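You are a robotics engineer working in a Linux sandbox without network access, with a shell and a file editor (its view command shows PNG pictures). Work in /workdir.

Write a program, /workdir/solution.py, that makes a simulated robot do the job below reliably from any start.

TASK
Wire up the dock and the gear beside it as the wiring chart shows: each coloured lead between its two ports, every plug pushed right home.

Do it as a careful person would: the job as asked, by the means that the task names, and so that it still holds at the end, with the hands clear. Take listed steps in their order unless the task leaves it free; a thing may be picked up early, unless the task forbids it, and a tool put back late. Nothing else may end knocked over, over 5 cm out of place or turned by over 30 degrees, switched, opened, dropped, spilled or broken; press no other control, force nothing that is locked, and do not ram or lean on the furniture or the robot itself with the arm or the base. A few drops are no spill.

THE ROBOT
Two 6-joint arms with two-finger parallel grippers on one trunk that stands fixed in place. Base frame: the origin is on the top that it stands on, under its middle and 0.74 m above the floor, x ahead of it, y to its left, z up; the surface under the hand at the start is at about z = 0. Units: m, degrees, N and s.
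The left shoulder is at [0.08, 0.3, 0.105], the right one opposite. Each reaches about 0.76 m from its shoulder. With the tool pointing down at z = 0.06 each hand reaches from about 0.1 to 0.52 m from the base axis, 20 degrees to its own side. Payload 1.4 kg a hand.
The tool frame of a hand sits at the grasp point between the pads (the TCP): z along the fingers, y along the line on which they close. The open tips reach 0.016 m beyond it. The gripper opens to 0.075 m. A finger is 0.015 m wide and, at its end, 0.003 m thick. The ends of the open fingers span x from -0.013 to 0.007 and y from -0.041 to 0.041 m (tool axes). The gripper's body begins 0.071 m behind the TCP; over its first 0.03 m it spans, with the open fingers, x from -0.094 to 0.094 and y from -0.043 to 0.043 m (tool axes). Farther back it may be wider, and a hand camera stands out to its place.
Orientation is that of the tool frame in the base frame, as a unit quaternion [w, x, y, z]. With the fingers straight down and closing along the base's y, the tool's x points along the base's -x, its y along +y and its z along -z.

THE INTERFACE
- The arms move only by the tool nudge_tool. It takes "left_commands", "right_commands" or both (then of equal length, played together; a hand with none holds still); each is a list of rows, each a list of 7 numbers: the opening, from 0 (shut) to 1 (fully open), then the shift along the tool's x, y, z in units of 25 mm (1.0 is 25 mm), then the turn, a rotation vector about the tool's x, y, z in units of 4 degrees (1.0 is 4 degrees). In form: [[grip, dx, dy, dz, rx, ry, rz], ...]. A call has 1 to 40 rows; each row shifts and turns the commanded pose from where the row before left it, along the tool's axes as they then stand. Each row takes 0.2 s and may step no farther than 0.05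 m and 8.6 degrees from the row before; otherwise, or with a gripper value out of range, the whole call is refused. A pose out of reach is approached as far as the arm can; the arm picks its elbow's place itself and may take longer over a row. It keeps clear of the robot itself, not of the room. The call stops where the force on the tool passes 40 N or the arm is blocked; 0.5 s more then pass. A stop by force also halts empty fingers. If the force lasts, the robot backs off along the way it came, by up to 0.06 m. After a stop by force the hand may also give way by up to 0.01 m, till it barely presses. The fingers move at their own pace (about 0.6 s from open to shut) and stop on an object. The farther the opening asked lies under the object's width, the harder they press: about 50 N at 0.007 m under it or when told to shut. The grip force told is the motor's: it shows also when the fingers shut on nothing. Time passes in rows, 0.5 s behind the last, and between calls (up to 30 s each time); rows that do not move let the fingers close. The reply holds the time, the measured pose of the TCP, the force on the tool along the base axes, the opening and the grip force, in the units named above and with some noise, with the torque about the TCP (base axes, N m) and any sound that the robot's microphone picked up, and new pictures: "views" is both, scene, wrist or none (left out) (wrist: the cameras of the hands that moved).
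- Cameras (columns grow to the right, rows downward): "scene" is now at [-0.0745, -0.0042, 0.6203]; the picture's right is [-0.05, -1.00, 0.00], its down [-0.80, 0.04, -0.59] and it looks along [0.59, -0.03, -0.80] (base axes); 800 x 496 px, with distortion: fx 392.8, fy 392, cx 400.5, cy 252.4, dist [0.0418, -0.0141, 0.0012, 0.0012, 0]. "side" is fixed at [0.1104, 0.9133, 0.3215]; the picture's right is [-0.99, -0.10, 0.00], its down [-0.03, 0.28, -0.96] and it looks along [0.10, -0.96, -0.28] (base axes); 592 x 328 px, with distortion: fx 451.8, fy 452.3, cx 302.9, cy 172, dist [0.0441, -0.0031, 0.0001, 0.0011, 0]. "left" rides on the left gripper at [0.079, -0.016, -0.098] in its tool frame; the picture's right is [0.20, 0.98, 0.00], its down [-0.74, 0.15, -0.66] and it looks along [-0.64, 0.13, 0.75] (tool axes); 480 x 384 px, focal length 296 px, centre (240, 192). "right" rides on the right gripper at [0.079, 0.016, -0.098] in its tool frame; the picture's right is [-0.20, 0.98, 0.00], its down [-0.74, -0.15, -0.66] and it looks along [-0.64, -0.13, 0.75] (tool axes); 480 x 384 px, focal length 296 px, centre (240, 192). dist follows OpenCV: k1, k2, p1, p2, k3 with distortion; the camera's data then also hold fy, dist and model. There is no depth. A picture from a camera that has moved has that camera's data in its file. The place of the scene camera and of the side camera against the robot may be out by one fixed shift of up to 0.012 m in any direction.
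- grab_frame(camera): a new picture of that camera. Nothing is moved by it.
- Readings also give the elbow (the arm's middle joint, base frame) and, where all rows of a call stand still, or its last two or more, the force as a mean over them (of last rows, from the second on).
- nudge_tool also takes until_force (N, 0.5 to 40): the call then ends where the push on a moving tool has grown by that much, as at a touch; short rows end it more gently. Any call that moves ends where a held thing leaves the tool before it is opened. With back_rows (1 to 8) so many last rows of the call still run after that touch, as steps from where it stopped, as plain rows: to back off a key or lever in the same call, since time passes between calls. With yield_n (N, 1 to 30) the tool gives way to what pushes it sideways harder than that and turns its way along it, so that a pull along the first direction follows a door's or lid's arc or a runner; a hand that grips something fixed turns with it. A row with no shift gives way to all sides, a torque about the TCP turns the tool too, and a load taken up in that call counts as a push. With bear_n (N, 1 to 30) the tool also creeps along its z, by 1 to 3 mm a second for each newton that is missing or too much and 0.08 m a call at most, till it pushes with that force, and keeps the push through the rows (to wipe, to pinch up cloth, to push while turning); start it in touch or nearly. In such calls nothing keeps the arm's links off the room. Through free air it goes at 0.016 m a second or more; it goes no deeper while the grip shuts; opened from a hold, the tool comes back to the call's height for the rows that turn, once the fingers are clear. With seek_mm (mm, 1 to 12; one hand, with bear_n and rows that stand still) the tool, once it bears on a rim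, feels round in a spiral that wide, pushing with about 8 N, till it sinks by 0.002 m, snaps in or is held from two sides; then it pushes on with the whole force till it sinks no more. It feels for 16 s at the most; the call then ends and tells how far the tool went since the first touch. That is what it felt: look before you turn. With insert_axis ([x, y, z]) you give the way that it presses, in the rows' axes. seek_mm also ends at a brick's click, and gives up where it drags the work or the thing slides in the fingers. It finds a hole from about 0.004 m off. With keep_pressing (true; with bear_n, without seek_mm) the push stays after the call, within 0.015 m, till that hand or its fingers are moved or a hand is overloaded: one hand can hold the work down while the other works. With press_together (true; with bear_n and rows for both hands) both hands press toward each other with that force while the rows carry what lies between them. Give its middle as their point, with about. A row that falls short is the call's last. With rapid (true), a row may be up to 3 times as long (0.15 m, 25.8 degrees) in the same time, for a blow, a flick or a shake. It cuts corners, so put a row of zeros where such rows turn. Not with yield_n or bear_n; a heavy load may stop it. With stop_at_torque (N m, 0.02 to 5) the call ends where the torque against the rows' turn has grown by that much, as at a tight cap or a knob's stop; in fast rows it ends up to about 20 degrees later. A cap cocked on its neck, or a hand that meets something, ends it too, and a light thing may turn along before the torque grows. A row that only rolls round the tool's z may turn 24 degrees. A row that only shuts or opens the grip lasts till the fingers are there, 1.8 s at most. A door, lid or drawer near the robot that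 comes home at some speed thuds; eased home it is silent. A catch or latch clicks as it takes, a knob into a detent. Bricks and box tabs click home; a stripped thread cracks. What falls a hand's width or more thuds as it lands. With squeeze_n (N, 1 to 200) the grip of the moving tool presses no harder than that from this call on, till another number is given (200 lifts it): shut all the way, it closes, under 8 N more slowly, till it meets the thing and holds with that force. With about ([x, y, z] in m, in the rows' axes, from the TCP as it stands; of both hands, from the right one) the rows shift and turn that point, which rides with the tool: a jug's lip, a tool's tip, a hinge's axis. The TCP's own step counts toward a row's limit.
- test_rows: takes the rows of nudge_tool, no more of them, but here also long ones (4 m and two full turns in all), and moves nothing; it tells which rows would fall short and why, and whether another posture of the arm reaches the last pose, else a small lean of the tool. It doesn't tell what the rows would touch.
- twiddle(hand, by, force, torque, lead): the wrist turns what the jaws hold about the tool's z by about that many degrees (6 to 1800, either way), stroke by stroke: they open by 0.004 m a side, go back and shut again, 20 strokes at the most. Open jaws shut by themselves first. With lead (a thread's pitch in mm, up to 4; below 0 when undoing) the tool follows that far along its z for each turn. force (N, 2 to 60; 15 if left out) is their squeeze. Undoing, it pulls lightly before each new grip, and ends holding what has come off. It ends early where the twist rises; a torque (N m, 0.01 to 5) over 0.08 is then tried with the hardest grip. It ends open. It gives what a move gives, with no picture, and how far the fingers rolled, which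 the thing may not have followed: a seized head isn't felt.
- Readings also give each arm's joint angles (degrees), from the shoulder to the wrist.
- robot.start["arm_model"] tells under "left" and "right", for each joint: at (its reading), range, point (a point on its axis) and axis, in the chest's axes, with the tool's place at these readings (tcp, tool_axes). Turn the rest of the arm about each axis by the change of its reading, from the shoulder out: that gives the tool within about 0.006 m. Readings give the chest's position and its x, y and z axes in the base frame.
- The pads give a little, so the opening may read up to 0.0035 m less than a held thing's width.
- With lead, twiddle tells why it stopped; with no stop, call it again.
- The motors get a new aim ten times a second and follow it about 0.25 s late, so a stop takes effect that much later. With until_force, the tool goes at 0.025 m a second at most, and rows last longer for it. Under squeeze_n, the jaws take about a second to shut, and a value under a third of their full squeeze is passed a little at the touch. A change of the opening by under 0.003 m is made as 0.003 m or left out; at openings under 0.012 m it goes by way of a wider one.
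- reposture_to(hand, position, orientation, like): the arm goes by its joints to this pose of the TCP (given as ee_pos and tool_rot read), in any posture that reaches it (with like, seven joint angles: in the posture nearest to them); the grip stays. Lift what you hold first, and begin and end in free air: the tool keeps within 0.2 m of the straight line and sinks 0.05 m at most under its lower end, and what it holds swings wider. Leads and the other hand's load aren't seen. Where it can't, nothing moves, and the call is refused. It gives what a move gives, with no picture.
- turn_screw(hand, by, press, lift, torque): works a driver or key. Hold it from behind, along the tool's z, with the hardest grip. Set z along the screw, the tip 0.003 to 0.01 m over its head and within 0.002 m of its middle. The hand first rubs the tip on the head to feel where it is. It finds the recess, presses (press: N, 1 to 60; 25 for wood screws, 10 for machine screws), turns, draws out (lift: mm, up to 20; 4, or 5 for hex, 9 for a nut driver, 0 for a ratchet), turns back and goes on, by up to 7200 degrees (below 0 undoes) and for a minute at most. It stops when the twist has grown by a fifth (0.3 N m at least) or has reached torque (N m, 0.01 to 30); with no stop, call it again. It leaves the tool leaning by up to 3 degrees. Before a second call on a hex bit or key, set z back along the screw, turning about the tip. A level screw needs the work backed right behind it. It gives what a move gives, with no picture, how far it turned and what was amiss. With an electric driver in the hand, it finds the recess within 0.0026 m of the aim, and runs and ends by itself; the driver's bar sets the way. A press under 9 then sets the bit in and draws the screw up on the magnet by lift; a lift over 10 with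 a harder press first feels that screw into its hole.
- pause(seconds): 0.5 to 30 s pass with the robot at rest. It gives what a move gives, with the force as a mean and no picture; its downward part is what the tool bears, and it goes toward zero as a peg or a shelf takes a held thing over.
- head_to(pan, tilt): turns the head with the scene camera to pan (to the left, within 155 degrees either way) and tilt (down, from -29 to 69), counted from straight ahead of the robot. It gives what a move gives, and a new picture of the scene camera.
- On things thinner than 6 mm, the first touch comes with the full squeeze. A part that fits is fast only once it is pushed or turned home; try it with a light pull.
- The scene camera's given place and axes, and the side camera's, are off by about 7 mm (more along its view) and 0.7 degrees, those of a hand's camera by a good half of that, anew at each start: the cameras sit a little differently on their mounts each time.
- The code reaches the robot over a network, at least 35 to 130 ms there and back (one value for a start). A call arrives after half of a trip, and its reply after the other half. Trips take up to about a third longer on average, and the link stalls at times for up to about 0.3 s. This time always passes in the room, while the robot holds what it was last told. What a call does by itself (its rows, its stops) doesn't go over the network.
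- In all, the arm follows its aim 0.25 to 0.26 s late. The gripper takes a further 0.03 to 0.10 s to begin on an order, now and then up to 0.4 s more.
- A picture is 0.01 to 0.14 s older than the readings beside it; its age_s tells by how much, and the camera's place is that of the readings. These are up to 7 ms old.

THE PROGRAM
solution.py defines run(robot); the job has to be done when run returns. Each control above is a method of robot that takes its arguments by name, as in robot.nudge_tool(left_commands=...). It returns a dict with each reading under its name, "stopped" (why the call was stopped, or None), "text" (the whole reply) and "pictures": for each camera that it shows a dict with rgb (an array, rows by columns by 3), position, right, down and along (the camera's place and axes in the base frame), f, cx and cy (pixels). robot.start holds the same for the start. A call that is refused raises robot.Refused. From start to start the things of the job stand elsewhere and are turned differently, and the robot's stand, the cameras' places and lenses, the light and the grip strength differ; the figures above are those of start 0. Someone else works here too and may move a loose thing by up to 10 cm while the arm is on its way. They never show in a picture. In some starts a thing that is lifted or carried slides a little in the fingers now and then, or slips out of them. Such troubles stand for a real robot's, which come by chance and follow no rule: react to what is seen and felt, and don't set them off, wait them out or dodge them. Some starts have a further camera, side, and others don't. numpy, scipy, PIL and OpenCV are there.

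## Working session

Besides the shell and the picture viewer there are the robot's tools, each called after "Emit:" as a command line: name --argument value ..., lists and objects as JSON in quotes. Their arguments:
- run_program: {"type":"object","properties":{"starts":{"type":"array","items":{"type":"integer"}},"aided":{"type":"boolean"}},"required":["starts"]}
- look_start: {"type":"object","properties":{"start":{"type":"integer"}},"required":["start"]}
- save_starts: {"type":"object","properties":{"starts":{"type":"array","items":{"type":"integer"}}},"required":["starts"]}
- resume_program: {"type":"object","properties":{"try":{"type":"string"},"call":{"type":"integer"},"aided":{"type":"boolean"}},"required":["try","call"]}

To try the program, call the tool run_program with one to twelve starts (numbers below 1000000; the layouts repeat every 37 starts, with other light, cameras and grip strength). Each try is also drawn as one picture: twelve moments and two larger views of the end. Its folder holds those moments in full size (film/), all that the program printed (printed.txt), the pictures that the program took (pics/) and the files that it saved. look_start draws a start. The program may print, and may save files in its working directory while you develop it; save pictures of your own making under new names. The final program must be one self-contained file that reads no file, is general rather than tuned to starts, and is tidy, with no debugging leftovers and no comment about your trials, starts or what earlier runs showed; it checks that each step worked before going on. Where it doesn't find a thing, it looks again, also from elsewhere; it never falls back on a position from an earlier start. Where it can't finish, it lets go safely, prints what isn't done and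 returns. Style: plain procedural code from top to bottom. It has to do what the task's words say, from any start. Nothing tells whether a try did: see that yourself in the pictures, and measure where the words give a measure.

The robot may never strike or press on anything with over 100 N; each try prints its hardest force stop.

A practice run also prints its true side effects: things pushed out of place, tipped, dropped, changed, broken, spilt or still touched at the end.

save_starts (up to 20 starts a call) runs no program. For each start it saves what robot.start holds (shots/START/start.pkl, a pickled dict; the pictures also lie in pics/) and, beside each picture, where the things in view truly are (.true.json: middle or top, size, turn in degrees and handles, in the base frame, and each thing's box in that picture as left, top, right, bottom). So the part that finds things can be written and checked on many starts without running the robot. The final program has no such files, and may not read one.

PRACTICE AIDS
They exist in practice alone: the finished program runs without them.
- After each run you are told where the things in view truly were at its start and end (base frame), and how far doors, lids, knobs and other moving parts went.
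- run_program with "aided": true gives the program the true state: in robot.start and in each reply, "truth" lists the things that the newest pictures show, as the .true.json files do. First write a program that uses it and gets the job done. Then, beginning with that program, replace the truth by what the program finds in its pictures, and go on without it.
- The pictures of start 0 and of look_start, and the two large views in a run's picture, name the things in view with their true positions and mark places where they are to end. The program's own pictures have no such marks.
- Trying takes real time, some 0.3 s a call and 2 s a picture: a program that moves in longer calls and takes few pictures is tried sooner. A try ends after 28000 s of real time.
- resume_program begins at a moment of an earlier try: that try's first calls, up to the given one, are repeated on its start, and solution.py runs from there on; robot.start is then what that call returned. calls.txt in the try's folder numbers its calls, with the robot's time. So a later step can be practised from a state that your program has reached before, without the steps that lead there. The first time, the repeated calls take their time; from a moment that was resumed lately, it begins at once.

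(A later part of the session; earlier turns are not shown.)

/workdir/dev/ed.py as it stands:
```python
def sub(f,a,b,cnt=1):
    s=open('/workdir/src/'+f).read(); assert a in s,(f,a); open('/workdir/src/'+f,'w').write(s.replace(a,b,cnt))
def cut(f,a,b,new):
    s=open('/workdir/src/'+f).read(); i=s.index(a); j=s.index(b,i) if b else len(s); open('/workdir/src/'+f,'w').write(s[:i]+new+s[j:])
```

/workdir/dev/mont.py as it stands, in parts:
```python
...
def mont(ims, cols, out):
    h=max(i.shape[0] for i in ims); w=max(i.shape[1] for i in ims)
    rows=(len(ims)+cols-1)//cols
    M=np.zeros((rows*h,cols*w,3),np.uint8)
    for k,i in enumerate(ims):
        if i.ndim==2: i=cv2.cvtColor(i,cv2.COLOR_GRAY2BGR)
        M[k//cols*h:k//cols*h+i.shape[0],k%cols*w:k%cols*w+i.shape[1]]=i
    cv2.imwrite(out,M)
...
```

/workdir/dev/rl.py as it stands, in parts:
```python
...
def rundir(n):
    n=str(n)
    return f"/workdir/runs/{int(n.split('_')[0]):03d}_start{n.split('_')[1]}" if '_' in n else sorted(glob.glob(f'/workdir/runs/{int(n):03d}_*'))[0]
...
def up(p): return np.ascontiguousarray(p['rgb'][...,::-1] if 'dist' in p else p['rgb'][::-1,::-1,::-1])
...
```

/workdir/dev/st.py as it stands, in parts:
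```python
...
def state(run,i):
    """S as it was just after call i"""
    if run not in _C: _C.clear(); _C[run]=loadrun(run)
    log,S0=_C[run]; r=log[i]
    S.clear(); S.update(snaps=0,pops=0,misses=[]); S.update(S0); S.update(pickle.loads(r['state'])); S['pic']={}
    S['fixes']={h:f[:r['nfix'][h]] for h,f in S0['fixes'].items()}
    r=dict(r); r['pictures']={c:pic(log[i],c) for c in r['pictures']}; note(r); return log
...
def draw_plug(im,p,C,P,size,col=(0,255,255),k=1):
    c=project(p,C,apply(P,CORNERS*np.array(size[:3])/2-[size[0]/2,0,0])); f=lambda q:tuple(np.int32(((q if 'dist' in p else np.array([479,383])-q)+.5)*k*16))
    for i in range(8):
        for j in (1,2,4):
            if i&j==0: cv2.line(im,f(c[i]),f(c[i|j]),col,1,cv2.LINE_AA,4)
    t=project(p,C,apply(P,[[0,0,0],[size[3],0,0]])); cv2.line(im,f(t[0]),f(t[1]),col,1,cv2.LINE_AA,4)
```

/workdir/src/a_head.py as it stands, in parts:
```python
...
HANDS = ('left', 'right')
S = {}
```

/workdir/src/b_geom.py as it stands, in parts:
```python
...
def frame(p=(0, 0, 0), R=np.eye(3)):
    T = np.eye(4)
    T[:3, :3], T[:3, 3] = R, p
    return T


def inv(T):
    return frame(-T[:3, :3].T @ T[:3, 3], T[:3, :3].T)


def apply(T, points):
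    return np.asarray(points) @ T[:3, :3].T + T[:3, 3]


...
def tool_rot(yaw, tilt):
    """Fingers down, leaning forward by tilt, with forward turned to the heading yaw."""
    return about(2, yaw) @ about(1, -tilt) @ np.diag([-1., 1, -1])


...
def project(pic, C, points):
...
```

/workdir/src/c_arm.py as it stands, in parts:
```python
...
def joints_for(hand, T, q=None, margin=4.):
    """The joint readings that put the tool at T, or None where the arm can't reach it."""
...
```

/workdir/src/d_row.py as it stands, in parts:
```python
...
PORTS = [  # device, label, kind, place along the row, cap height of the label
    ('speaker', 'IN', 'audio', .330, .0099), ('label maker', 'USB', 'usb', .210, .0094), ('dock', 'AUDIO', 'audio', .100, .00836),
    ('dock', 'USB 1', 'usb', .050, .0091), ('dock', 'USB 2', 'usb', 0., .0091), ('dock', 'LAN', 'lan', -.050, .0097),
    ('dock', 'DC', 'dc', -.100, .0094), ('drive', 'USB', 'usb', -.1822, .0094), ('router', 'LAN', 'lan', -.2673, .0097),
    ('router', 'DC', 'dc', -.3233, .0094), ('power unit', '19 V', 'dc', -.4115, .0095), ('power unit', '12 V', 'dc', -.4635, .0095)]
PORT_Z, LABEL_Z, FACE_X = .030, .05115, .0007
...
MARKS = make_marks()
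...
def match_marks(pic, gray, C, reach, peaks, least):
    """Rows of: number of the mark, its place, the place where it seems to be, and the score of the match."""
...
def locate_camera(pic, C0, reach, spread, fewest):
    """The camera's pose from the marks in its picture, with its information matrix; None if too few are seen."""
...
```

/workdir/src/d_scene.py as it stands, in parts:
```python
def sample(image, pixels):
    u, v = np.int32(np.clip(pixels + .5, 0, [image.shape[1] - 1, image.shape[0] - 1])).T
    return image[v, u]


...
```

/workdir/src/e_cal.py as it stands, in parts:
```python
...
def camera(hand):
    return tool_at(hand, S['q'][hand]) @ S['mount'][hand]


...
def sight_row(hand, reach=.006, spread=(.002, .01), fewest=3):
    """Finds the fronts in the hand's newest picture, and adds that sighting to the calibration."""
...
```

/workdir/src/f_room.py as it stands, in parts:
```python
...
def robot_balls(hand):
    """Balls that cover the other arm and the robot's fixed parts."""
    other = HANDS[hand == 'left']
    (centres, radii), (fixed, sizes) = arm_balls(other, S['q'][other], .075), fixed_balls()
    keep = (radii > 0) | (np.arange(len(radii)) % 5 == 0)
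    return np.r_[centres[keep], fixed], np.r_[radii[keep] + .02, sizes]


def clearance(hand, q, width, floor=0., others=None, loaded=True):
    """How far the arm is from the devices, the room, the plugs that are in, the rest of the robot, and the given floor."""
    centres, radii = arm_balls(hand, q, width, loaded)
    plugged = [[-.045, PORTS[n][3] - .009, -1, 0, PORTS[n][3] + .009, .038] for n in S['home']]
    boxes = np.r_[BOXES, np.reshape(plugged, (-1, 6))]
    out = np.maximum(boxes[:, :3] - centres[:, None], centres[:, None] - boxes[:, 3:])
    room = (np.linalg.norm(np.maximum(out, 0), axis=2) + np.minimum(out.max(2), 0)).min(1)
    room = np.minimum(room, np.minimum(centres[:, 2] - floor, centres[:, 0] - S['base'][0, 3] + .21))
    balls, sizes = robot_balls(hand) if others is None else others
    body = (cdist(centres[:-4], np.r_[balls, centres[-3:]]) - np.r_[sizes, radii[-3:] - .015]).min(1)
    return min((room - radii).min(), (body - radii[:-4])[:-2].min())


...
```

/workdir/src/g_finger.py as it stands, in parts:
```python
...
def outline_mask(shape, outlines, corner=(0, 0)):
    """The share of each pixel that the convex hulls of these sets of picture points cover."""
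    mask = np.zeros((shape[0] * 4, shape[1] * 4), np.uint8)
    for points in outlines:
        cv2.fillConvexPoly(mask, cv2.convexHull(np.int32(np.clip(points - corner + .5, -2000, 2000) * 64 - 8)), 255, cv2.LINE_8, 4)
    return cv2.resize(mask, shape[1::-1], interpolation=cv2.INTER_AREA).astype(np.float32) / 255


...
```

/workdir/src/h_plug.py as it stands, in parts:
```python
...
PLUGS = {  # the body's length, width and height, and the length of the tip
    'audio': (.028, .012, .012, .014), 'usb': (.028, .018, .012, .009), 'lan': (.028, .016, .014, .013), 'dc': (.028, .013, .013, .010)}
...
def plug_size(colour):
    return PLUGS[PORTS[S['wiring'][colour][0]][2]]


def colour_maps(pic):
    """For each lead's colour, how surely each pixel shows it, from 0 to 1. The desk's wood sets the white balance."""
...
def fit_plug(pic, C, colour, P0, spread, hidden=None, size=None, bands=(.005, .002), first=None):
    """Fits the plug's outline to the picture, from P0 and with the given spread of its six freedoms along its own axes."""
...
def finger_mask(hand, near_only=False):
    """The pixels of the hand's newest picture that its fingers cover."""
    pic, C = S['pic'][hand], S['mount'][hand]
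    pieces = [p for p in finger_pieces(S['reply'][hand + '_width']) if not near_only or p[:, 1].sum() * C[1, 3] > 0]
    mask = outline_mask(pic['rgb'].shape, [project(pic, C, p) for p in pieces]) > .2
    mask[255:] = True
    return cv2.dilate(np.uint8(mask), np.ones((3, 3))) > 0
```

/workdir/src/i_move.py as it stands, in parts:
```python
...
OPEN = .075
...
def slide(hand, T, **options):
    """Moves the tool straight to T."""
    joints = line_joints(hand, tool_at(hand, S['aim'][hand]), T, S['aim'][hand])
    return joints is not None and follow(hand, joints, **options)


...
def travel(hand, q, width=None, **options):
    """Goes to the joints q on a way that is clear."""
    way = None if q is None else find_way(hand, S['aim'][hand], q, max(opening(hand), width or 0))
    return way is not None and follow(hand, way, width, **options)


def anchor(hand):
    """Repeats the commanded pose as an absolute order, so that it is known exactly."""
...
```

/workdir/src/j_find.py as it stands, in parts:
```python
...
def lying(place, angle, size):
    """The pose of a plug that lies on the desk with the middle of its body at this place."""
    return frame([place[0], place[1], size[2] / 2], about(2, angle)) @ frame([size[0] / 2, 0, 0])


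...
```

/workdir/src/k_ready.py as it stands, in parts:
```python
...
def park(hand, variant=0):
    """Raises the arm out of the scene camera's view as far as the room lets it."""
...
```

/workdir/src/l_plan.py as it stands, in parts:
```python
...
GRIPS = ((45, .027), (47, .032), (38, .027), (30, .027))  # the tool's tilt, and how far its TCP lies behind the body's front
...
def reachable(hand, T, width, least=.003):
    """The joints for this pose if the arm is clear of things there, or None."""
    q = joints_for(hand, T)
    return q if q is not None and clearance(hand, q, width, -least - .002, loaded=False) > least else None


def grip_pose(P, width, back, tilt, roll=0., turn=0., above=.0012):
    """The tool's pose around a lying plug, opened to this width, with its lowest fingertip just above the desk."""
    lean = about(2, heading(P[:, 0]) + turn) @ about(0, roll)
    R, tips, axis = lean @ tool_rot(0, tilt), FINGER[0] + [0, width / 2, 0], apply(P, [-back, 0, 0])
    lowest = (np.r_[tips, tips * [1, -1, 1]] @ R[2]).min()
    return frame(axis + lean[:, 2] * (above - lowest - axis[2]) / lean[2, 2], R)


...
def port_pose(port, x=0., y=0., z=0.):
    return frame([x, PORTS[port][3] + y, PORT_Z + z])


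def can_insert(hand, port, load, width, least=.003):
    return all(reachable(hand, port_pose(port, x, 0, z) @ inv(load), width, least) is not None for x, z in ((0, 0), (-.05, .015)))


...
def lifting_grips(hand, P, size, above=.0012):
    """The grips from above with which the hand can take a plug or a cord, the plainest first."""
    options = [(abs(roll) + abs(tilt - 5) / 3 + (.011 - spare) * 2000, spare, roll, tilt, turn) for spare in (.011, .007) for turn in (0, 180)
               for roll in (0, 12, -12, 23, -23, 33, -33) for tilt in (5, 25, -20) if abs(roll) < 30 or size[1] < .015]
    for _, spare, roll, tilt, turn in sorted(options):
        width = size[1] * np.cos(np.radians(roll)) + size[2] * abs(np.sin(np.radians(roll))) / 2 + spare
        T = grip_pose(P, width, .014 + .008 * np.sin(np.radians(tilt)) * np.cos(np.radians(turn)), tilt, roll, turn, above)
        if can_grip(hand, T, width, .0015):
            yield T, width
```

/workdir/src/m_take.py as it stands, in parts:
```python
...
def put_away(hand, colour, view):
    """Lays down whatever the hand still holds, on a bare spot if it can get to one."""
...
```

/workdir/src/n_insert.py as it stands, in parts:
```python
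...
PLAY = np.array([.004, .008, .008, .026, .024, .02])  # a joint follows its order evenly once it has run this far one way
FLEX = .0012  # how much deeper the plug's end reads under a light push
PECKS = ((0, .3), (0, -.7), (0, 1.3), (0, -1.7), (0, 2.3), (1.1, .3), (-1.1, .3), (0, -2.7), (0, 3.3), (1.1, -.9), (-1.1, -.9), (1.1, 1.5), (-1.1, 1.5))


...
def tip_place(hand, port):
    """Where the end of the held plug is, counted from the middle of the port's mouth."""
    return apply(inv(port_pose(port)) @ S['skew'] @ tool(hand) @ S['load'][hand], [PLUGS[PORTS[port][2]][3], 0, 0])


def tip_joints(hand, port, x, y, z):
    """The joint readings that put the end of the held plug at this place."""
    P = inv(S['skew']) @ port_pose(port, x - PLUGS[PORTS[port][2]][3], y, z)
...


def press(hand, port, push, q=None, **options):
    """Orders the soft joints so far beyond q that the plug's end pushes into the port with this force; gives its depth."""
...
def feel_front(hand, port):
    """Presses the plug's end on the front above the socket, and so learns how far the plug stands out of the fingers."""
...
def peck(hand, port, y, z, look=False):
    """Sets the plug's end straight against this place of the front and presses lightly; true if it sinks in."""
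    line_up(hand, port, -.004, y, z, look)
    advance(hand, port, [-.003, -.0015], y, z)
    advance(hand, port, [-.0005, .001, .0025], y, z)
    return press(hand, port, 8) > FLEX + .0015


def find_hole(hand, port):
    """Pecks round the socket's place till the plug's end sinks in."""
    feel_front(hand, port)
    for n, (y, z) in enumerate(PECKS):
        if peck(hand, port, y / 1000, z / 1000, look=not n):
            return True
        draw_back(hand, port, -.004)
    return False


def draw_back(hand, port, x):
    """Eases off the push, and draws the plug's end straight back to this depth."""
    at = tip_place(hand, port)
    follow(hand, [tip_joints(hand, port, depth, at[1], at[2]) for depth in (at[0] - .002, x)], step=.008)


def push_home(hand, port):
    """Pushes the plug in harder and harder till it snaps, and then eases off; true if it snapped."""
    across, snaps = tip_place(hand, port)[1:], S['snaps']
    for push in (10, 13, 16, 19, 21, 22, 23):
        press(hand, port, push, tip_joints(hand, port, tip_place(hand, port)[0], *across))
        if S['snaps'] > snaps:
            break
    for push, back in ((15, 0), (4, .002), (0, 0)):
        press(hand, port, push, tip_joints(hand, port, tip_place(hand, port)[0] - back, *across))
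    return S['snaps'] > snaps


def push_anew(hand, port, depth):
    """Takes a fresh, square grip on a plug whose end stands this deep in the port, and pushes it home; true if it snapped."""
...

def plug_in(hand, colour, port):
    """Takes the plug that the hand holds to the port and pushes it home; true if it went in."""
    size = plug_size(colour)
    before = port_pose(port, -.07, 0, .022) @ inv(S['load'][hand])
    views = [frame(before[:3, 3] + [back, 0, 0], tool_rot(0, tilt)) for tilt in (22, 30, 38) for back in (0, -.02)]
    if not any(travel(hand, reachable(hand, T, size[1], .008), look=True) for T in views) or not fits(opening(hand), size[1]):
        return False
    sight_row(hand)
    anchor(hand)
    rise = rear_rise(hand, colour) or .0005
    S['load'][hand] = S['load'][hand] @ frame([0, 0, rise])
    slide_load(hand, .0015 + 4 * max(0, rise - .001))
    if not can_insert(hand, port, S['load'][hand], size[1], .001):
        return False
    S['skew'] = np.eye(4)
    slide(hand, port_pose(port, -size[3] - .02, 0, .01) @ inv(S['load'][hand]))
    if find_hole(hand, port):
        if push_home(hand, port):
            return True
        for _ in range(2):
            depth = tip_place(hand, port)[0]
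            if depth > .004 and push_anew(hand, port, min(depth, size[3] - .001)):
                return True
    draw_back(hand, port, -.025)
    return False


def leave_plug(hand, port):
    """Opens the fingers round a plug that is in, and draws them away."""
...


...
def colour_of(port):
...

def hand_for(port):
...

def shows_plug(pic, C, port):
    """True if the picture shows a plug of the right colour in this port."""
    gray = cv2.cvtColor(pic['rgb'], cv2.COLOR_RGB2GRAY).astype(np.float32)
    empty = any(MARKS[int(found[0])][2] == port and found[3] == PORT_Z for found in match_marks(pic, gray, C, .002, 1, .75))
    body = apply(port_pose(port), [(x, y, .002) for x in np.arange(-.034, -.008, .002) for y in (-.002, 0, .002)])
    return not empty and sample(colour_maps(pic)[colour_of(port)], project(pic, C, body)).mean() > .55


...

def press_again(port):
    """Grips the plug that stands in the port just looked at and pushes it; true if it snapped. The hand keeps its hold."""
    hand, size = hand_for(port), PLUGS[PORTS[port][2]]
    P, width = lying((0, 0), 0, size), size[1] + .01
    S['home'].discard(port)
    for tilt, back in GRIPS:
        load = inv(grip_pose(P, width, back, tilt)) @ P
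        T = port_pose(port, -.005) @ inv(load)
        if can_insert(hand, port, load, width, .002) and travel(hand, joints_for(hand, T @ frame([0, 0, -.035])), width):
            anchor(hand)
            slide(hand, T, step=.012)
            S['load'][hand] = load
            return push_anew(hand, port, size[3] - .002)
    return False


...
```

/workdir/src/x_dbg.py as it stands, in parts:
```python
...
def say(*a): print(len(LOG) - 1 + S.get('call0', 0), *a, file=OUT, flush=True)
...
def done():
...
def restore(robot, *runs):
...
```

View /workdir/v/a.png

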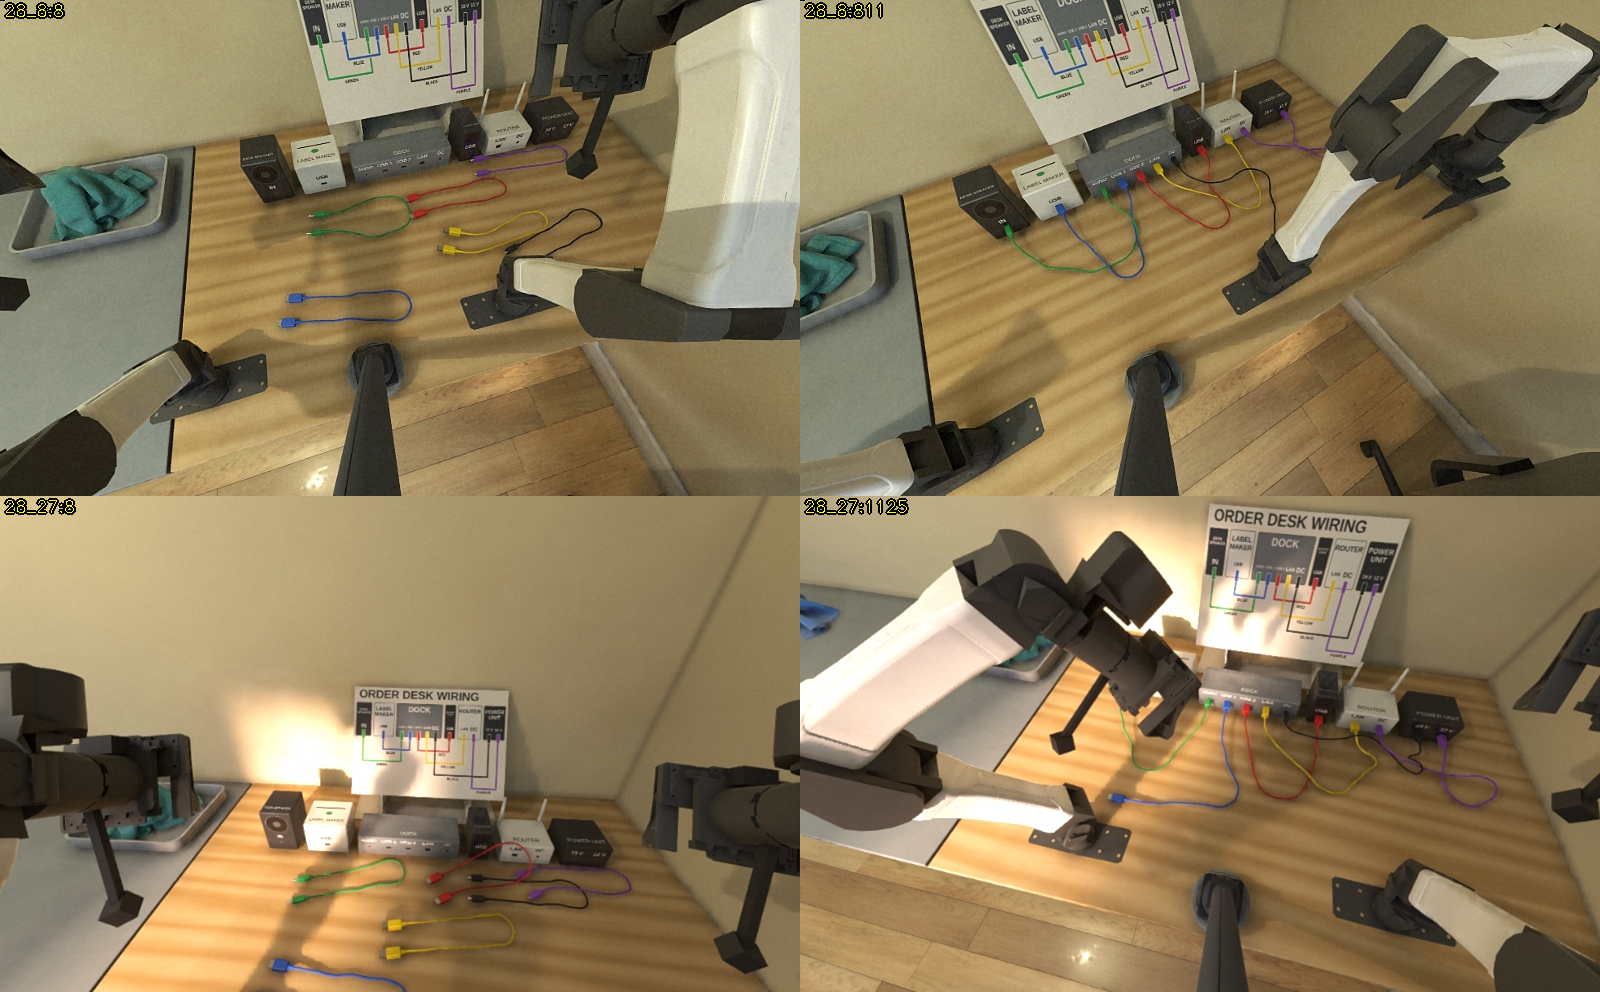

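```bash
cd /workdir; tail -2 runs/028_start27/calls.txt | cut -c1-100; tail -1 runs/028_start0/calls.txt | cut -c1-100;  tail -1 runs/028_start5/calls.txt | cut -c1-100; cat > src/t5.py <<'E'
def run(robot):
    restore(robot, 28)
    try:
        for port in range(12):
            hand = hand_for(port)
            park(HANDS[hand == 'left'])
            for x, z, tilt in ((-.055, .075, 0), (-.06, .09, 0), (-.07, .105, 0), (-.07, .08, 10), (-.08, .09, 20), (-.09, .07, 25)):
                if travel(hand, reachable(hand, frame([x, PORTS[port][3], z], tool_rot(0, tilt)), OPEN, .008), OPEN, look=True):
                    fix = sight_row(hand)
                    say('port', port, x, z, tilt, fix and len(fix['marks']))
                    break
    finally: done()
E
./mk t5.py
```

```text
1200 2153.1 s nudge_tool
1201 2153.9 s reposture_to
636 986.4 s reposture_to
531 751.0 s reposture_to
```

Emit:
resume_program --try "runs/028_start27" --call 790

```text
start 27: the program ran to its end; ended at 1211 s after 16 calls; force stops 0; side effects: none; picture: runs/031_start27/film.png
truly, at the start (base frame, m): green lead middle [0.399, 0.123, 0.003]; green plug middle [0.332, 0.256, 0.006], turned 17.0 degrees; green plug middle [0.385, 0.264, 0.006], turned 17.0 degrees; blue lead middle [0.169, 0.108, 0.003]; blue plug middle [0.154, 0.254, 0.006], turned -4.0 degrees; blue plug middle [0.205, 0.242, 0.006], turned -4.0 degrees; red lead middle [0.431, -0.189, 0.024]; red plug middle [0.358, -0.073, 0.006], turned 30.0 degrees; red plug middle [0.407, -0.054, 0.006], turned 30.0 degrees; yellow lead middle [0.288, -0.104, 0.003]; yellow plug middle [0.238, 0.036, 0.007], turned 9.0 degrees; yellow plug middle [0.291, 0.037, 0.007], turned 9.0 degrees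; black lead middle [0.391, -0.291, 0.003]; black plug middle [0.361, -0.147, 0.007], turned 2.0 degrees; black plug middle [0.413, -0.154, 0.007], turned 2.0 degrees; purple lead middle [0.433, -0.407, 0.003]
truly, at the end (base frame, m): green lead middle [0.326, 0.226, 0.013]; green plug middle [0.458, 0.345, 0.03], turned -90.0 degrees; green plug middle [0.458, 0.115, 0.03], turned -90.0 degrees; blue lead middle [0.248, 0.077, 0.008]; blue plug middle [0.154, 0.254, 0.006], turned 3.0 degrees; blue plug middle [0.455, 0.065, 0.03], turned -90.0 degrees; red lead middle [0.322, -0.085, 0.011]; red plug middle [0.455, 0.015, 0.029], turned -89.0 degrees; red plug middle [0.455, -0.167, 0.029], turned -91.0 degrees; yellow lead middle [0.354, -0.191, 0.014]; yellow plug middle [0.457, -0.035, 0.03], turned -90.0 degrees; yellow plug middle [0.457, -0.253, 0.03], turned -87.0 degrees; black lead middle [0.417, -0.25, 0.02]; black plug middle [0.456, -0.396, 0.03], turned -90.0 degrees; black plug middle [0.455, -0.085, 0.029], turned -90.0 degrees; purple lead middle [0.366, -0.438, 0.021]
```

Emit:
resume_program --try "runs/028_start5" --call 531

```text
start 5: the program ran to its end; ended at 779 s after 14 calls; force stops 0; side effects: none; picture: runs/032_start5/film.png
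truly, at the start (base frame, m): green lead middle [0.415, 0.372, 0.003]; green plug middle [0.444, 0.504, 0.006], turned -3.0 degrees; green plug middle [0.495, 0.493, 0.006], turned -3.0 degrees; blue lead middle [0.22, 0.174, 0.003]; blue plug middle [0.206, 0.32, 0.006], turned -4.0 degrees; blue plug middle [0.257, 0.308, 0.006], turned -4.0 degrees; red lead middle [0.32, -0.06, 0.004]; red plug middle [0.379, 0.07, 0.006], turned -28.0 degrees; red plug middle [0.415, 0.043, 0.006], turned -35.0 degrees; yellow lead middle [0.288, -0.014, 0.004]; yellow plug middle [0.27, 0.134, 0.007], turned -2.0 degrees; yellow plug middle [0.321, 0.123, 0.007], turned -6.0 degrees; black lead middle [0.241, -0.333, 0.003]; black plug middle [0.244, -0.186, 0.007], turned -11.0 degrees; black plug middle [0.294, -0.204, 0.007], turned -11.0 degrees; purple lead middle [0.355, -0.329, 0.003]
truly, at the end (base frame, m): green lead middle [0.35, 0.284, 0.014]; green plug middle [0.458, 0.165, 0.03], turned -90.0 degrees; green plug middle [0.458, 0.395, 0.03], turned -90.0 degrees; blue lead middle [0.32, 0.188, 0.011]; blue plug middle [0.455, 0.275, 0.03], turned -90.0 degrees; blue plug middle [0.455, 0.115, 0.03], turned -90.0 degrees; red lead middle [0.325, -0.046, 0.013]; red plug middle [0.456, 0.065, 0.03], turned -90.0 degrees; red plug middle [0.455, -0.117, 0.03], turned -90.0 degrees; yellow lead middle [0.325, -0.081, 0.015]; yellow plug middle [0.458, 0.015, 0.03], turned -90.0 degrees; yellow plug middle [0.457, -0.202, 0.03], turned -90.0 degrees; black lead middle [0.34, -0.194, 0.013]; black plug middle [0.456, -0.035, 0.029], turned -90.0 degrees; black plug middle [0.456, -0.346, 0.03], turned -90.0 degrees; purple lead middle [0.319, -0.327, 0.011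]
```

Emit:
resume_program --try "runs/028_start27" --call 1201

```text
start 27: the program ran to its end; ended at 2183 s after 14 calls; force stops 0; side effects: none; picture: runs/033_start27/film.png
truly, at the start (base frame, m): green lead middle [0.399, 0.123, 0.003]; green plug middle [0.332, 0.256, 0.006], turned 17.0 degrees; green plug middle [0.385, 0.264, 0.006], turned 17.0 degrees; blue lead middle [0.169, 0.108, 0.003]; blue plug middle [0.154, 0.254, 0.006], turned -4.0 degrees; blue plug middle [0.205, 0.242, 0.006], turned -4.0 degrees; red lead middle [0.431, -0.189, 0.024]; red plug middle [0.358, -0.073, 0.006], turned 30.0 degrees; red plug middle [0.407, -0.054, 0.006], turned 30.0 degrees; yellow lead middle [0.288, -0.104, 0.003]; yellow plug middle [0.238, 0.036, 0.007], turned 9.0 degrees; yellow plug middle [0.291, 0.037, 0.007], turned 9.0 degrees; black lead middle [0.391, -0.291, 0.003]; black plug middle [0.361, -0.147, 0.007], turned 2.0 degrees; black plug middle [0.413, -0.154, 0.007], turned 2.0 degrees; purple lead middle [0.433, -0.407, 0.003]
truly, at the end (base frame, m): green lead middle [0.326, 0.226, 0.013]; green plug middle [0.458, 0.345, 0.03], turned -90.0 degrees; green plug middle [0.458, 0.115, 0.03], turned -90.0 degrees; blue lead middle [0.248, 0.077, 0.008]; blue plug middle [0.154, 0.254, 0.006], turned 3.0 degrees; blue plug middle [0.455, 0.065, 0.03], turned -90.0 degrees; red lead middle [0.321, -0.085, 0.011]; red plug middle [0.455, 0.015, 0.029], turned -89.0 degrees; red plug middle [0.455, -0.167, 0.029], turned -91.0 degrees; yellow lead middle [0.348, -0.185, 0.012]; yellow plug middle [0.457, -0.035, 0.03], turned -90.0 degrees; yellow plug middle [0.457, -0.253, 0.03], turned -87.0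 degrees; black lead middle [0.401, -0.28, 0.027]; black plug middle [0.456, -0.396, 0.03], turned -91.0 degrees; black plug middle [0.451, -0.087, 0.03], turned -86.0 degrees; purple lead middle [0.366, -0.438, 0.021]
```

```bash
cd /workdir; for r in 31_27 32_5 33_27; do ./lg $r | grep -E "port|>>" | tr '\n' ';'; echo; done
```

```text
793 port 0 -0.07 0.105 0 6;794 port 1 -0.07 0.08 10 8;795 port 2 -0.07 0.08 10 9;796 port 3 -0.07 0.08 10 15;797 port 4 -0.07 0.08 10 8;800 port 5 -0.055 0.075 0 10;801 port 6 -0.055 0.075 0 7;802 port 7 -0.055 0.075 0 5;803 port 8 -0.055 0.075 0 8;804 port 9 -0.055 0.075 0 5;805 port 10 -0.055 0.075 0 6;806 port 11 -0.055 0.075 0 4;
532 port 0 -0.07 0.105 0 5;533 port 1 -0.07 0.08 10 9;534 port 2 -0.07 0.08 10 11;535 port 3 -0.07 0.08 10 16;536 port 4 -0.07 0.08 10 11;537 port 5 -0.07 0.08 10 14;540 port 6 -0.055 0.075 0 8;541 port 7 -0.055 0.075 0 6;542 port 8 -0.055 0.075 0 10;543 port 9 -0.055 0.075 0 5;544 port 10 -0.055 0.075 0 6;545 port 11 -0.055 0.075 0 4;
1202 port 0 -0.07 0.105 0 6;1203 port 1 -0.07 0.08 10 8;1204 port 2 -0.07 0.08 10 9;1205 port 3 -0.07 0.08 10 14;1206 port 4 -0.07 0.08 10 9;1209 port 5 -0.055 0.075 0 10;1210 port 6 -0.055 0.075 0 8;1211 port 7 -0.055 0.075 0 5;1212 port 8 -0.055 0.075 0 8;1213 port 9 -0.055 0.075 0 5;1214 port 10 -0.055 0.075 0 5;1215 port 11 -0.055 0.075 0 4;
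```

```bash
cd /workdir; rm -f v/a.png; cat > dev/seat.py <<'E'
exec(open('/workdir/dev/st.py').read())
def seat_gap(hand, C, port):
    pic, colour = S['pic'][hand], colour_of(port)
    size = plug_size(colour)
    hidden = finger_mask(hand)
    if colour == 'black':
        faces = [project(pic, C, np.array([[0, PORTS[port][3] + y, z] for y in (-.03, .03) for z in (-.004, .08)]))]
        hidden = hidden | (outline_mask(hidden.shape, faces) > 0)
    fits = [fit_plug(pic, C, colour, port_pose(port, x), (.005, .001, .0003, 0, .01, .04), hidden) for x in (0, -.005)]
    return fits
ims=[]
for run in sys.argv[1:]:
    for l in open(rundir(run)+'/dbg.txt'):
        w=l.split()
        if w[1]!='port': continue
        i=int(w[0]); port=int(w[2]); log=state(run,i); h=[c for c in log[i]['pictures']][0]; p=S['pic'][h]
        fix=locate_camera(p,camera(h),.006,(.002,.01),3); C=fix['C'] if fix else camera(h); k=3
        fs=seat_gap(h,C,port)
        print(run,port,colour_of(port),[f and ((f['P'][:3,3]*1000-port_pose(port)[:3,3]*1000).round(1).tolist(),round(f['miss'],2),round(f['share'],2)) for f in fs])
        im=cv2.resize(up(p),None,fx=k,fy=k,interpolation=cv2.INTER_CUBIC)
        if fs[0]: draw_plug(im,p,C,fs[0]['P'],PLUGS[PORTS[port][2]],k=k)
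        x,y=np.int32((np.array([479,383])-project(p,C,apply(port_pose(port),[-.016,0,0]))[0])*k); im=np.pad(im,((130,130),(130,130),(0,0))); ims.append(lab(np.uint8(np.clip(im[y:y+260,x+30:x+230]*1.3,0,255)),f'{port}'))
mont(ims,8,'/workdir/v/a.png')
E
python3 dev/seat.py 33_27 32_5
```

```text
33_27 0 green [([1.5, 0.6, 0.1], np.float64(0.1), np.float64(0.9)), ([1.4, 0.6, 0.1], np.float64(0.1), np.float64(0.9))]
33_27 1 blue [([0.3, 1.5, -0.6], np.float64(0.42), np.float64(0.89)), ([-4.5, 1.6, -0.6], np.float64(0.41), np.float64(0.88))]
33_27 2 green [([0.8, 0.2, 0.1], np.float64(0.07), np.float64(0.88)), ([0.8, 0.2, 0.1], np.float64(0.07), np.float64(0.87))]
33_27 3 blue [([0.9, 0.6, -0.1], np.float64(0.09), np.float64(0.88)), ([0.8, 0.6, -0.1], np.float64(0.09), np.float64(0.89))]
33_27 4 red [([-0.5, -0.3, 0.2], np.float64(0.07), np.float64(0.89)), ([-0.5, -0.3, 0.2], np.float64(0.07), np.float64(0.89))]
33_27 5 yellow [([-0.5, -0.5, 0.1], np.float64(0.07), np.float64(0.9)), ([-0.5, -0.5, 0.2], np.float64(0.08), np.float64(0.9))]
33_27 6 black [([-5.7, -1.2, 0.0], np.float64(0.19), np.float64(0.37)), ([-5.9, -1.4, 0.0], np.float64(0.21), np.float64(0.39))]
33_27 7 red [([1.2, 0.4, 0.5], np.float64(0.18), np.float64(0.9)), ([0.9, 0.3, 0.5], np.float64(0.17), np.float64(0.91))]
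33_27 8 yellow [([-0.5, -0.5, -0.1], np.float64(0.07), np.float64(0.9)), ([-0.5, -0.5, -0.1], np.float64(0.07), np.float64(0.9))]
33_27 9 purple [([0.2, -0.1, 0.2], np.float64(0.09), np.float64(0.89)), ([0.3, -0.1, 0.2], np.float64(0.08), np.float64(0.9))]
33_27 10 black [([1.7, 0.5, -0.0], np.float64(0.06), np.float64(0.22)), ([2.0, 0.6, -0.0], np.float64(0.07), np.float64(0.24))]
33_27 11 purple [([5.8, 0.6, 0.4], np.float64(0.2), np.float64(0.89)), ([3.8, 0.5, 0.4], np.float64(0.15), np.float64(0.89))]
32_5 0 green [([1.7, 0.3, 0.1], np.float64(0.12), np.float64(0.89)), ([1.6, 0.3, 0.1], np.float64(0.12), np.float64(0.89))]
32_5 1 blue [([0.8, 0.3, 0.1], np.float64(0.07), np.float64(0.88)), ([0.8, 0.3, 0.1], np.float64(0.07), np.float64(0.88))]
32_5 2 green [([1.0, 0.1, 0.1], np.float64(0.09), np.float64(0.87)), ([1.0, 0.1, 0.2], np.float64(0.09), np.float64(0.86))]
32_5 3 blue [([1.5, 0.3, 0.3], np.float64(0.13), np.float64(0.88)), ([1.4, 0.3, 0.3], np.float64(0.13), np.float64(0.88))]
32_5 4 red [([0.7, 0.2, 0.2], np.float64(0.09), np.float64(0.88)), ([0.6, 0.2, 0.3], np.float64(0.09), np.float64(0.88))]
32_5 5 yellow [([0.2, 0.1, 0.0], np.float64(0.08), np.float64(0.88)), ([0.2, 0.1, 0.0], np.float64(0.08), np.float64(0.88))]
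32_5 6 black [([-0.2, 0.3, -0.0], np.float64(0.14), np.float64(0.24)), ([-0.3, 0.3, 0.0], np.float64(0.14), np.float64(0.26))]
32_5 7 red [([1.7, 0.4, 0.4], np.float64(0.19), np.float64(0.9)), ([1.5, 0.4, 0.4], np.float64(0.17), np.float64(0.91))]
32_5 8 yellow [([-0.0, -0.4, -0.0], np.float64(0.08), np.float64(0.9)), ([-0.0, -0.4, -0.0], np.float64(0.08), np.float64(0.9))]
32_5 9 purple [([0.5, 0.2, 0.1], np.float64(0.08), np.float64(0.89)), ([0.5, 0.2, 0.2], np.float64(0.08), np.float64(0.89))]
32_5 10 black [([2.4, 0.1, -0.0], np.float64(0.09), np.float64(0.18)), ([2.3, 0.1, 0.0], np.float64(0.09), np.float64(0.21))]
32_5 11 purple [([5.7, 0.5, 0.4], np.float64(0.19), np.float64(0.89)), ([4.0, 0.4, 0.4], np.float64(0.15), np.float64(0.89))]
```

View /workdir/v/a.png

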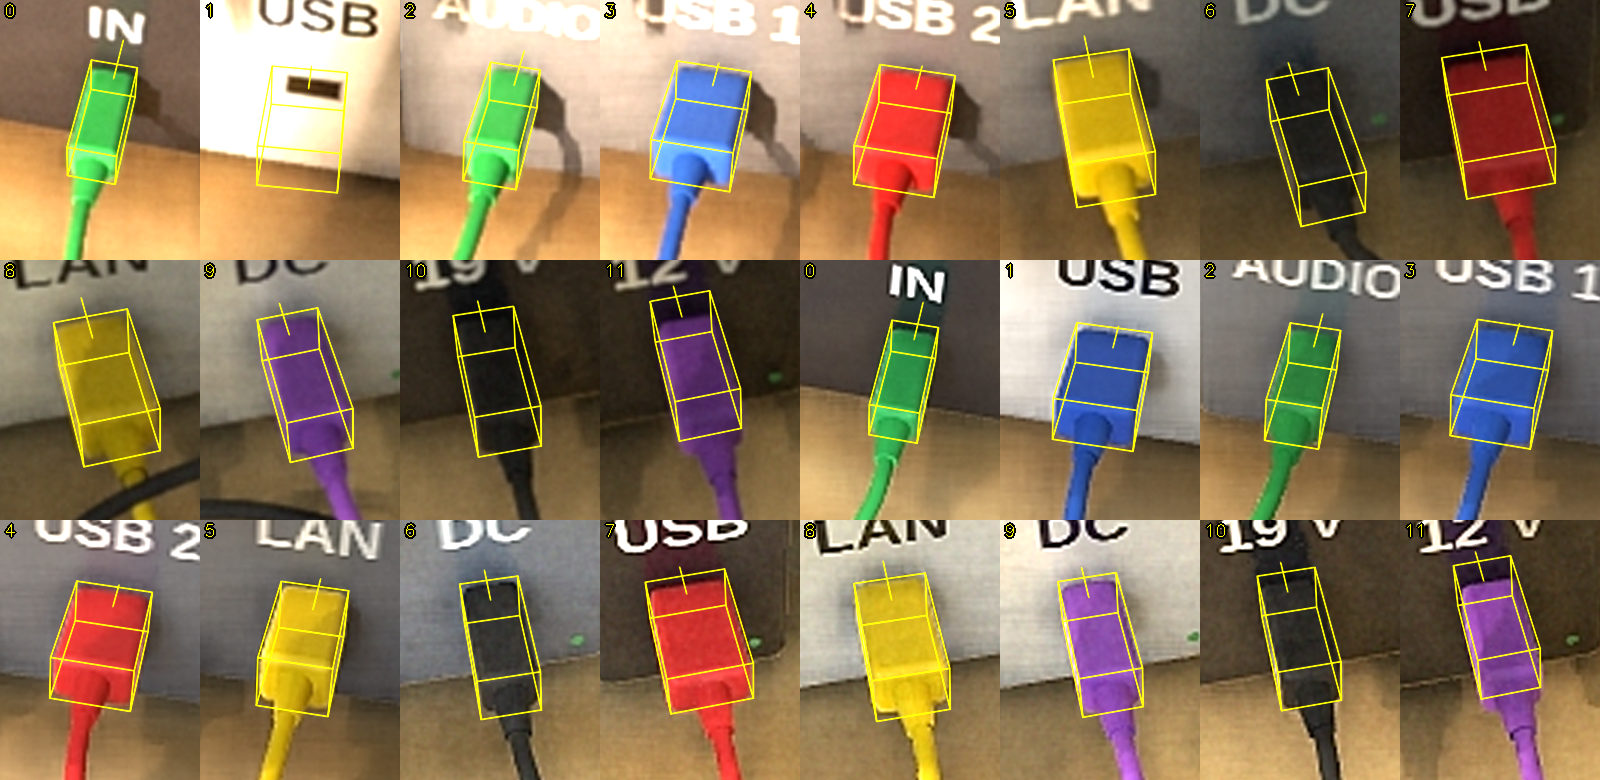

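```bash
cd /workdir; python3 - <<'E'
s=open('dev/seat.py').read()
a=s.index("    if colour == 'black'"); b=s.index("    fits =")
s=s[:a]+"""    face = project(pic, C, [[0, PORTS[port][3] + y, z] for y in (-.03, .03) for z in (0 if colour == 'black' else .022, .08)])
    hidden = hidden | (outline_mask(hidden.shape, [face]) > 0)
"""+s[b:]
s=s.replace("round(f['miss'],2),round(f['share'],2)","float(round(f['miss'],2))")
open('dev/seat.py','w').write(s)
E
python3 dev/seat.py 33_27 32_5 31_27 | awk '{printf "%s %s %s %s %s | ", $1,$2,$4,$7,$8; if (NR%4==0) print ""}'
```

```text
33_27 0 [([0.8, 0.09), ([0.7, | 33_27 1 [([23.7, 0.14), ([23.8, | 33_27 2 [([0.5, 0.07), ([0.4, | 33_27 3 [([1.2, 0.09), ([1.1, | 
33_27 4 [([-1.1, 0.06), ([-1.2, | 33_27 5 [([-1.2, 0.08), ([-0.9, | 33_27 6 [([-5.3, 0.22), ([-5.5, | 33_27 7 [([-0.6, 0.08), ([-0.7, | 
33_27 8 [([-0.2, 0.07), ([-0.3, | 33_27 9 [([-0.2, 0.1), ([-0.2, | 33_27 10 [([1.7, 0.07), ([1.6, | 33_27 11 [([0.7, 0.09), ([0.6, | 
32_5 0 [([0.5, 0.1), ([0.4, | 32_5 1 [([0.5, 0.07), ([0.5, | 32_5 2 [([0.3, 0.08), ([0.2, | 32_5 3 [([0.6, 0.09), ([0.6, | 
32_5 4 [([0.1, 0.08), ([0.0, | 32_5 5 [([0.0, 0.08), ([-0.0, | 32_5 6 [([-0.3, 0.16), ([-0.4, | 32_5 7 [([0.1, 0.09), ([0.0, | 
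32_5 8 [([-0.2, 0.09), ([-0.3, | 32_5 9 [([-0.1, 0.08), ([-0.2, | 32_5 10 [([2.4, 0.09), ([2.3, | 32_5 11 [([0.5, 0.09), ([0.5, | 
31_27 0 [([1.3, 0.09), ([1.3, | 31_27 1 [([23.7, 0.13), ([23.8, | 31_27 2 [([0.6, 0.08), ([0.5, | 31_27 3 [([1.0, 0.08), ([0.9, | 
31_27 4 [([-1.3, 0.06), ([-1.3, | 31_27 5 [([-1.1, 0.09), ([-1.3, | 31_27 6 [([-2.4, 0.22), ([-2.6, | 31_27 7 [([-0.8, 0.09), ([-0.8, | 
31_27 8 [([-0.4, 0.08), ([-0.4, | 31_27 9 [([-0.1, 0.09), ([-0.0, | 31_27 10 [([1.1, 0.07), ([1.2, | 31_27 11 [([0.7, 0.09), ([0.4, | 
```

```bash
cd /workdir; cp -r src old/src_033; python3 - <<'E'
exec(open('/workdir/dev/ed.py').read())
# --- insertion
sub('n_insert.py','''FLEX = .0012  # how much deeper the plug's end reads under a light push
''','''FLEX = .0012  # how much deeper the plug's end reads under a light push
SUNK = .0036  # it reads deeper than this under a firm push only if it is in the socket
''')
sub('n_insert.py','''presses lightly; true if it sinks in."""''','''presses lightly; true if it may be in the socket."""''')
sub('n_insert.py','''    return press(hand, port, 8) > FLEX + .0015
''','''    return press(hand, port, 8) > FLEX + .0004
''')
cut('n_insert.py','def find_hole(','def draw_back(','')
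sub('n_insert.py','''        press(hand, port, push, tip_joints(hand, port, tip_place(hand, port)[0], *across))
        if S['snaps'] > snaps:
            break
''','''        depth = press(hand, port, push, tip_joints(hand, port, tip_place(hand, port)[0], *across))
        if S['snaps'] > snaps:
            break
        if push == 13 and depth < SUNK:
            return False
''')
cut('n_insert.py','def plug_in(','    size = plug_size(colour)','''def insert(hand, port):
    """Pecks round the socket's place till the plug's end sinks in, and pushes the plug home; true if it snapped."""
    feel_front(hand, port)
    for n, (y, z) in enumerate(PECKS):
        if peck(hand, port, y / 1000, z / 1000, look=not n) and push_home(hand, port):
            return True
        if tip_place(hand, port)[0] > .004:
            break
        draw_back(hand, port, -.004)
    for _ in range(2):
        depth = tip_place(hand, port)[0]
        if depth > .004 and push_anew(hand, port, min(depth, PLUGS[PORTS[port][2]][3] - .001)):
            return True
    return False


def plug_in(hand, colour, port):
    """Takes the plug that the hand holds to the port and pushes it home; true if it went in."""
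''')
cut('n_insert.py','    if find_hole(hand, port):','    draw_back(hand, port, -.025)\n    return False','''    if insert(hand, port):
        return True
''')
cut('n_insert.py','def shows_plug(','def press_again(','''def standing_out(hand, port):
    """How far the plug in this port stands out from its seat in the hand's newest picture; infinite if the port is empty."""
    pic, C, colour = S['pic'][hand], S['skew'] @ camera(hand), colour_of(port)
    gray = cv2.cvtColor(pic['rgb'], cv2.COLOR_RGB2GRAY).astype(np.float32)
    empty = any(MARKS[int(found[0])][2] == port and found[3] == PORT_Z for found in match_marks(pic, gray, C, .002, 1, .75))
    rear = apply(port_pose(port), [(x, y, 0) for x in np.arange(-.036, -.024, .001) for y in (-.002, 0, .002)])
    if empty or sample(colour_maps(pic)[colour], project(pic, C, rear)).mean() < .5:
        return np.inf
    front = project(pic, C, [(0, PORTS[port][3] + y, z) for y in (-.03, .03) for z in (0 if colour == 'black' else .022, .08)])
    mirrored = outline_mask(gray.shape, [front]) > 0
    fit = fit_plug(pic, C, colour, port_pose(port, -.002), (.005, .001, .0003, 0, .01, .04), mirrored | finger_mask(hand))
    return -fit['P'][0, 3] if fit else .002


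def look_at_port(port):
    """How far the plug in this port stands out, as a hand's camera sees it from above; None if the hand can't get there."""
    hand = hand_for(port)
    park(HANDS[hand == 'left'])
    for x, z, tilt in ((-.055, .075, 0), (-.06, .09, 0), (-.07, .105, 0), (-.07, .08, 10), (-.08, .09, 20), (-.09, .07, 25), (-.11, .08, 35)):
        if travel(hand, reachable(hand, frame([x, PORTS[port][3], z], tool_rot(0, tilt)), OPEN, .008), OPEN, look=True):
            fix = sight_row(hand)
            S['skew'] = fix['C'] @ inv(camera(hand)) if fix else np.eye(4)
            return standing_out(hand, port)
    return None


''')
cut('n_insert.py','def press_again(',None,'''def press_again(port, out, view):
    """Grips the plug just seen to stand out so far, and pushes it home; one that is far out and won't go in is laid on the desk."""
    hand, size = hand_for(port), PLUGS[PORTS[port][2]]
    P, width, out = lying((0, 0), 0, size), size[1] + .01, np.clip(out, .001, size[3] - .003)
    was_home = port in S['home']
    S['home'].discard(port)
    for tilt, back in GRIPS:
        load = inv(grip_pose(P, width, back, tilt)) @ P
        T = port_pose(port, -out - .003) @ inv(load)
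        if can_insert(hand, port, load, width, .002) and travel(hand, joints_for(hand, T @ frame([0, 0, -.035])), width):
            anchor(hand)
            slide(hand, T, step=.012)
            S['load'][hand] = load
            snapped = push_anew(hand, port, size[3] - out)
            S['pops'] -= snapped
            if snapped or out < .0035:
                leave_plug(hand, port)
            else:
                draw_back(hand, port, -.025)
                put_away(hand, colour_of(port), view)
            return
    if was_home:
        S['home'].add(port)


def check_ports(ports, view):
    """Takes note of plugs that have come out, and presses those that stand out or may have made a pop that was heard."""
    pressed = set()
    for again in range(3):
        before = len(pressed)
        for port in ports:
            out = look_at_port(port)
            if out == np.inf:
                S['pops'] -= port in S['home']
                S['home'].discard(port)
            elif out is not None and port not in pressed and (out > .0018 or port not in S['home'] or again and S['pops'] > 0):
                pressed.add(port)
                press_again(port, out, view)
        if len(pressed) == before and S['pops'] <= 0:
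            break
    S['pops'] = 0
''')
# --- grips
sub('l_plan.py',"clearance(hand, q, width, -least - .002, loaded=False)","clearance(hand, q, width, -least - .005, loaded=False)")
sub('l_plan.py','''        T = grip_pose(P, width, .014 + .008 * np.sin(np.radians(tilt)) * np.cos(np.radians(turn)), tilt, roll, turn, above)
''','''        back = .014 + .008 * np.sin(np.radians(tilt)) * np.cos(np.radians(turn))
        T = grip_pose(P, size[1], back, tilt, roll, turn, max(min(above, .0012), above - size[1] * abs(np.sin(np.radians(roll)))))
''')
# --- room
sub('f_room.py',"np.r_[radii[keep] + .02, sizes]","np.r_[radii[keep] + .02, sizes + np.r_[np.zeros(9), 0, .025, 0, .025]]")
sub('f_room.py',"plugged = [[-.045, PORTS[n][3] - .009, -1,","plugged = [[-.055, PORTS[n][3] - .009, -1,")
E
grep -n "find_hole\|shows_plug" src/*.py
```

```text
(no output)
```

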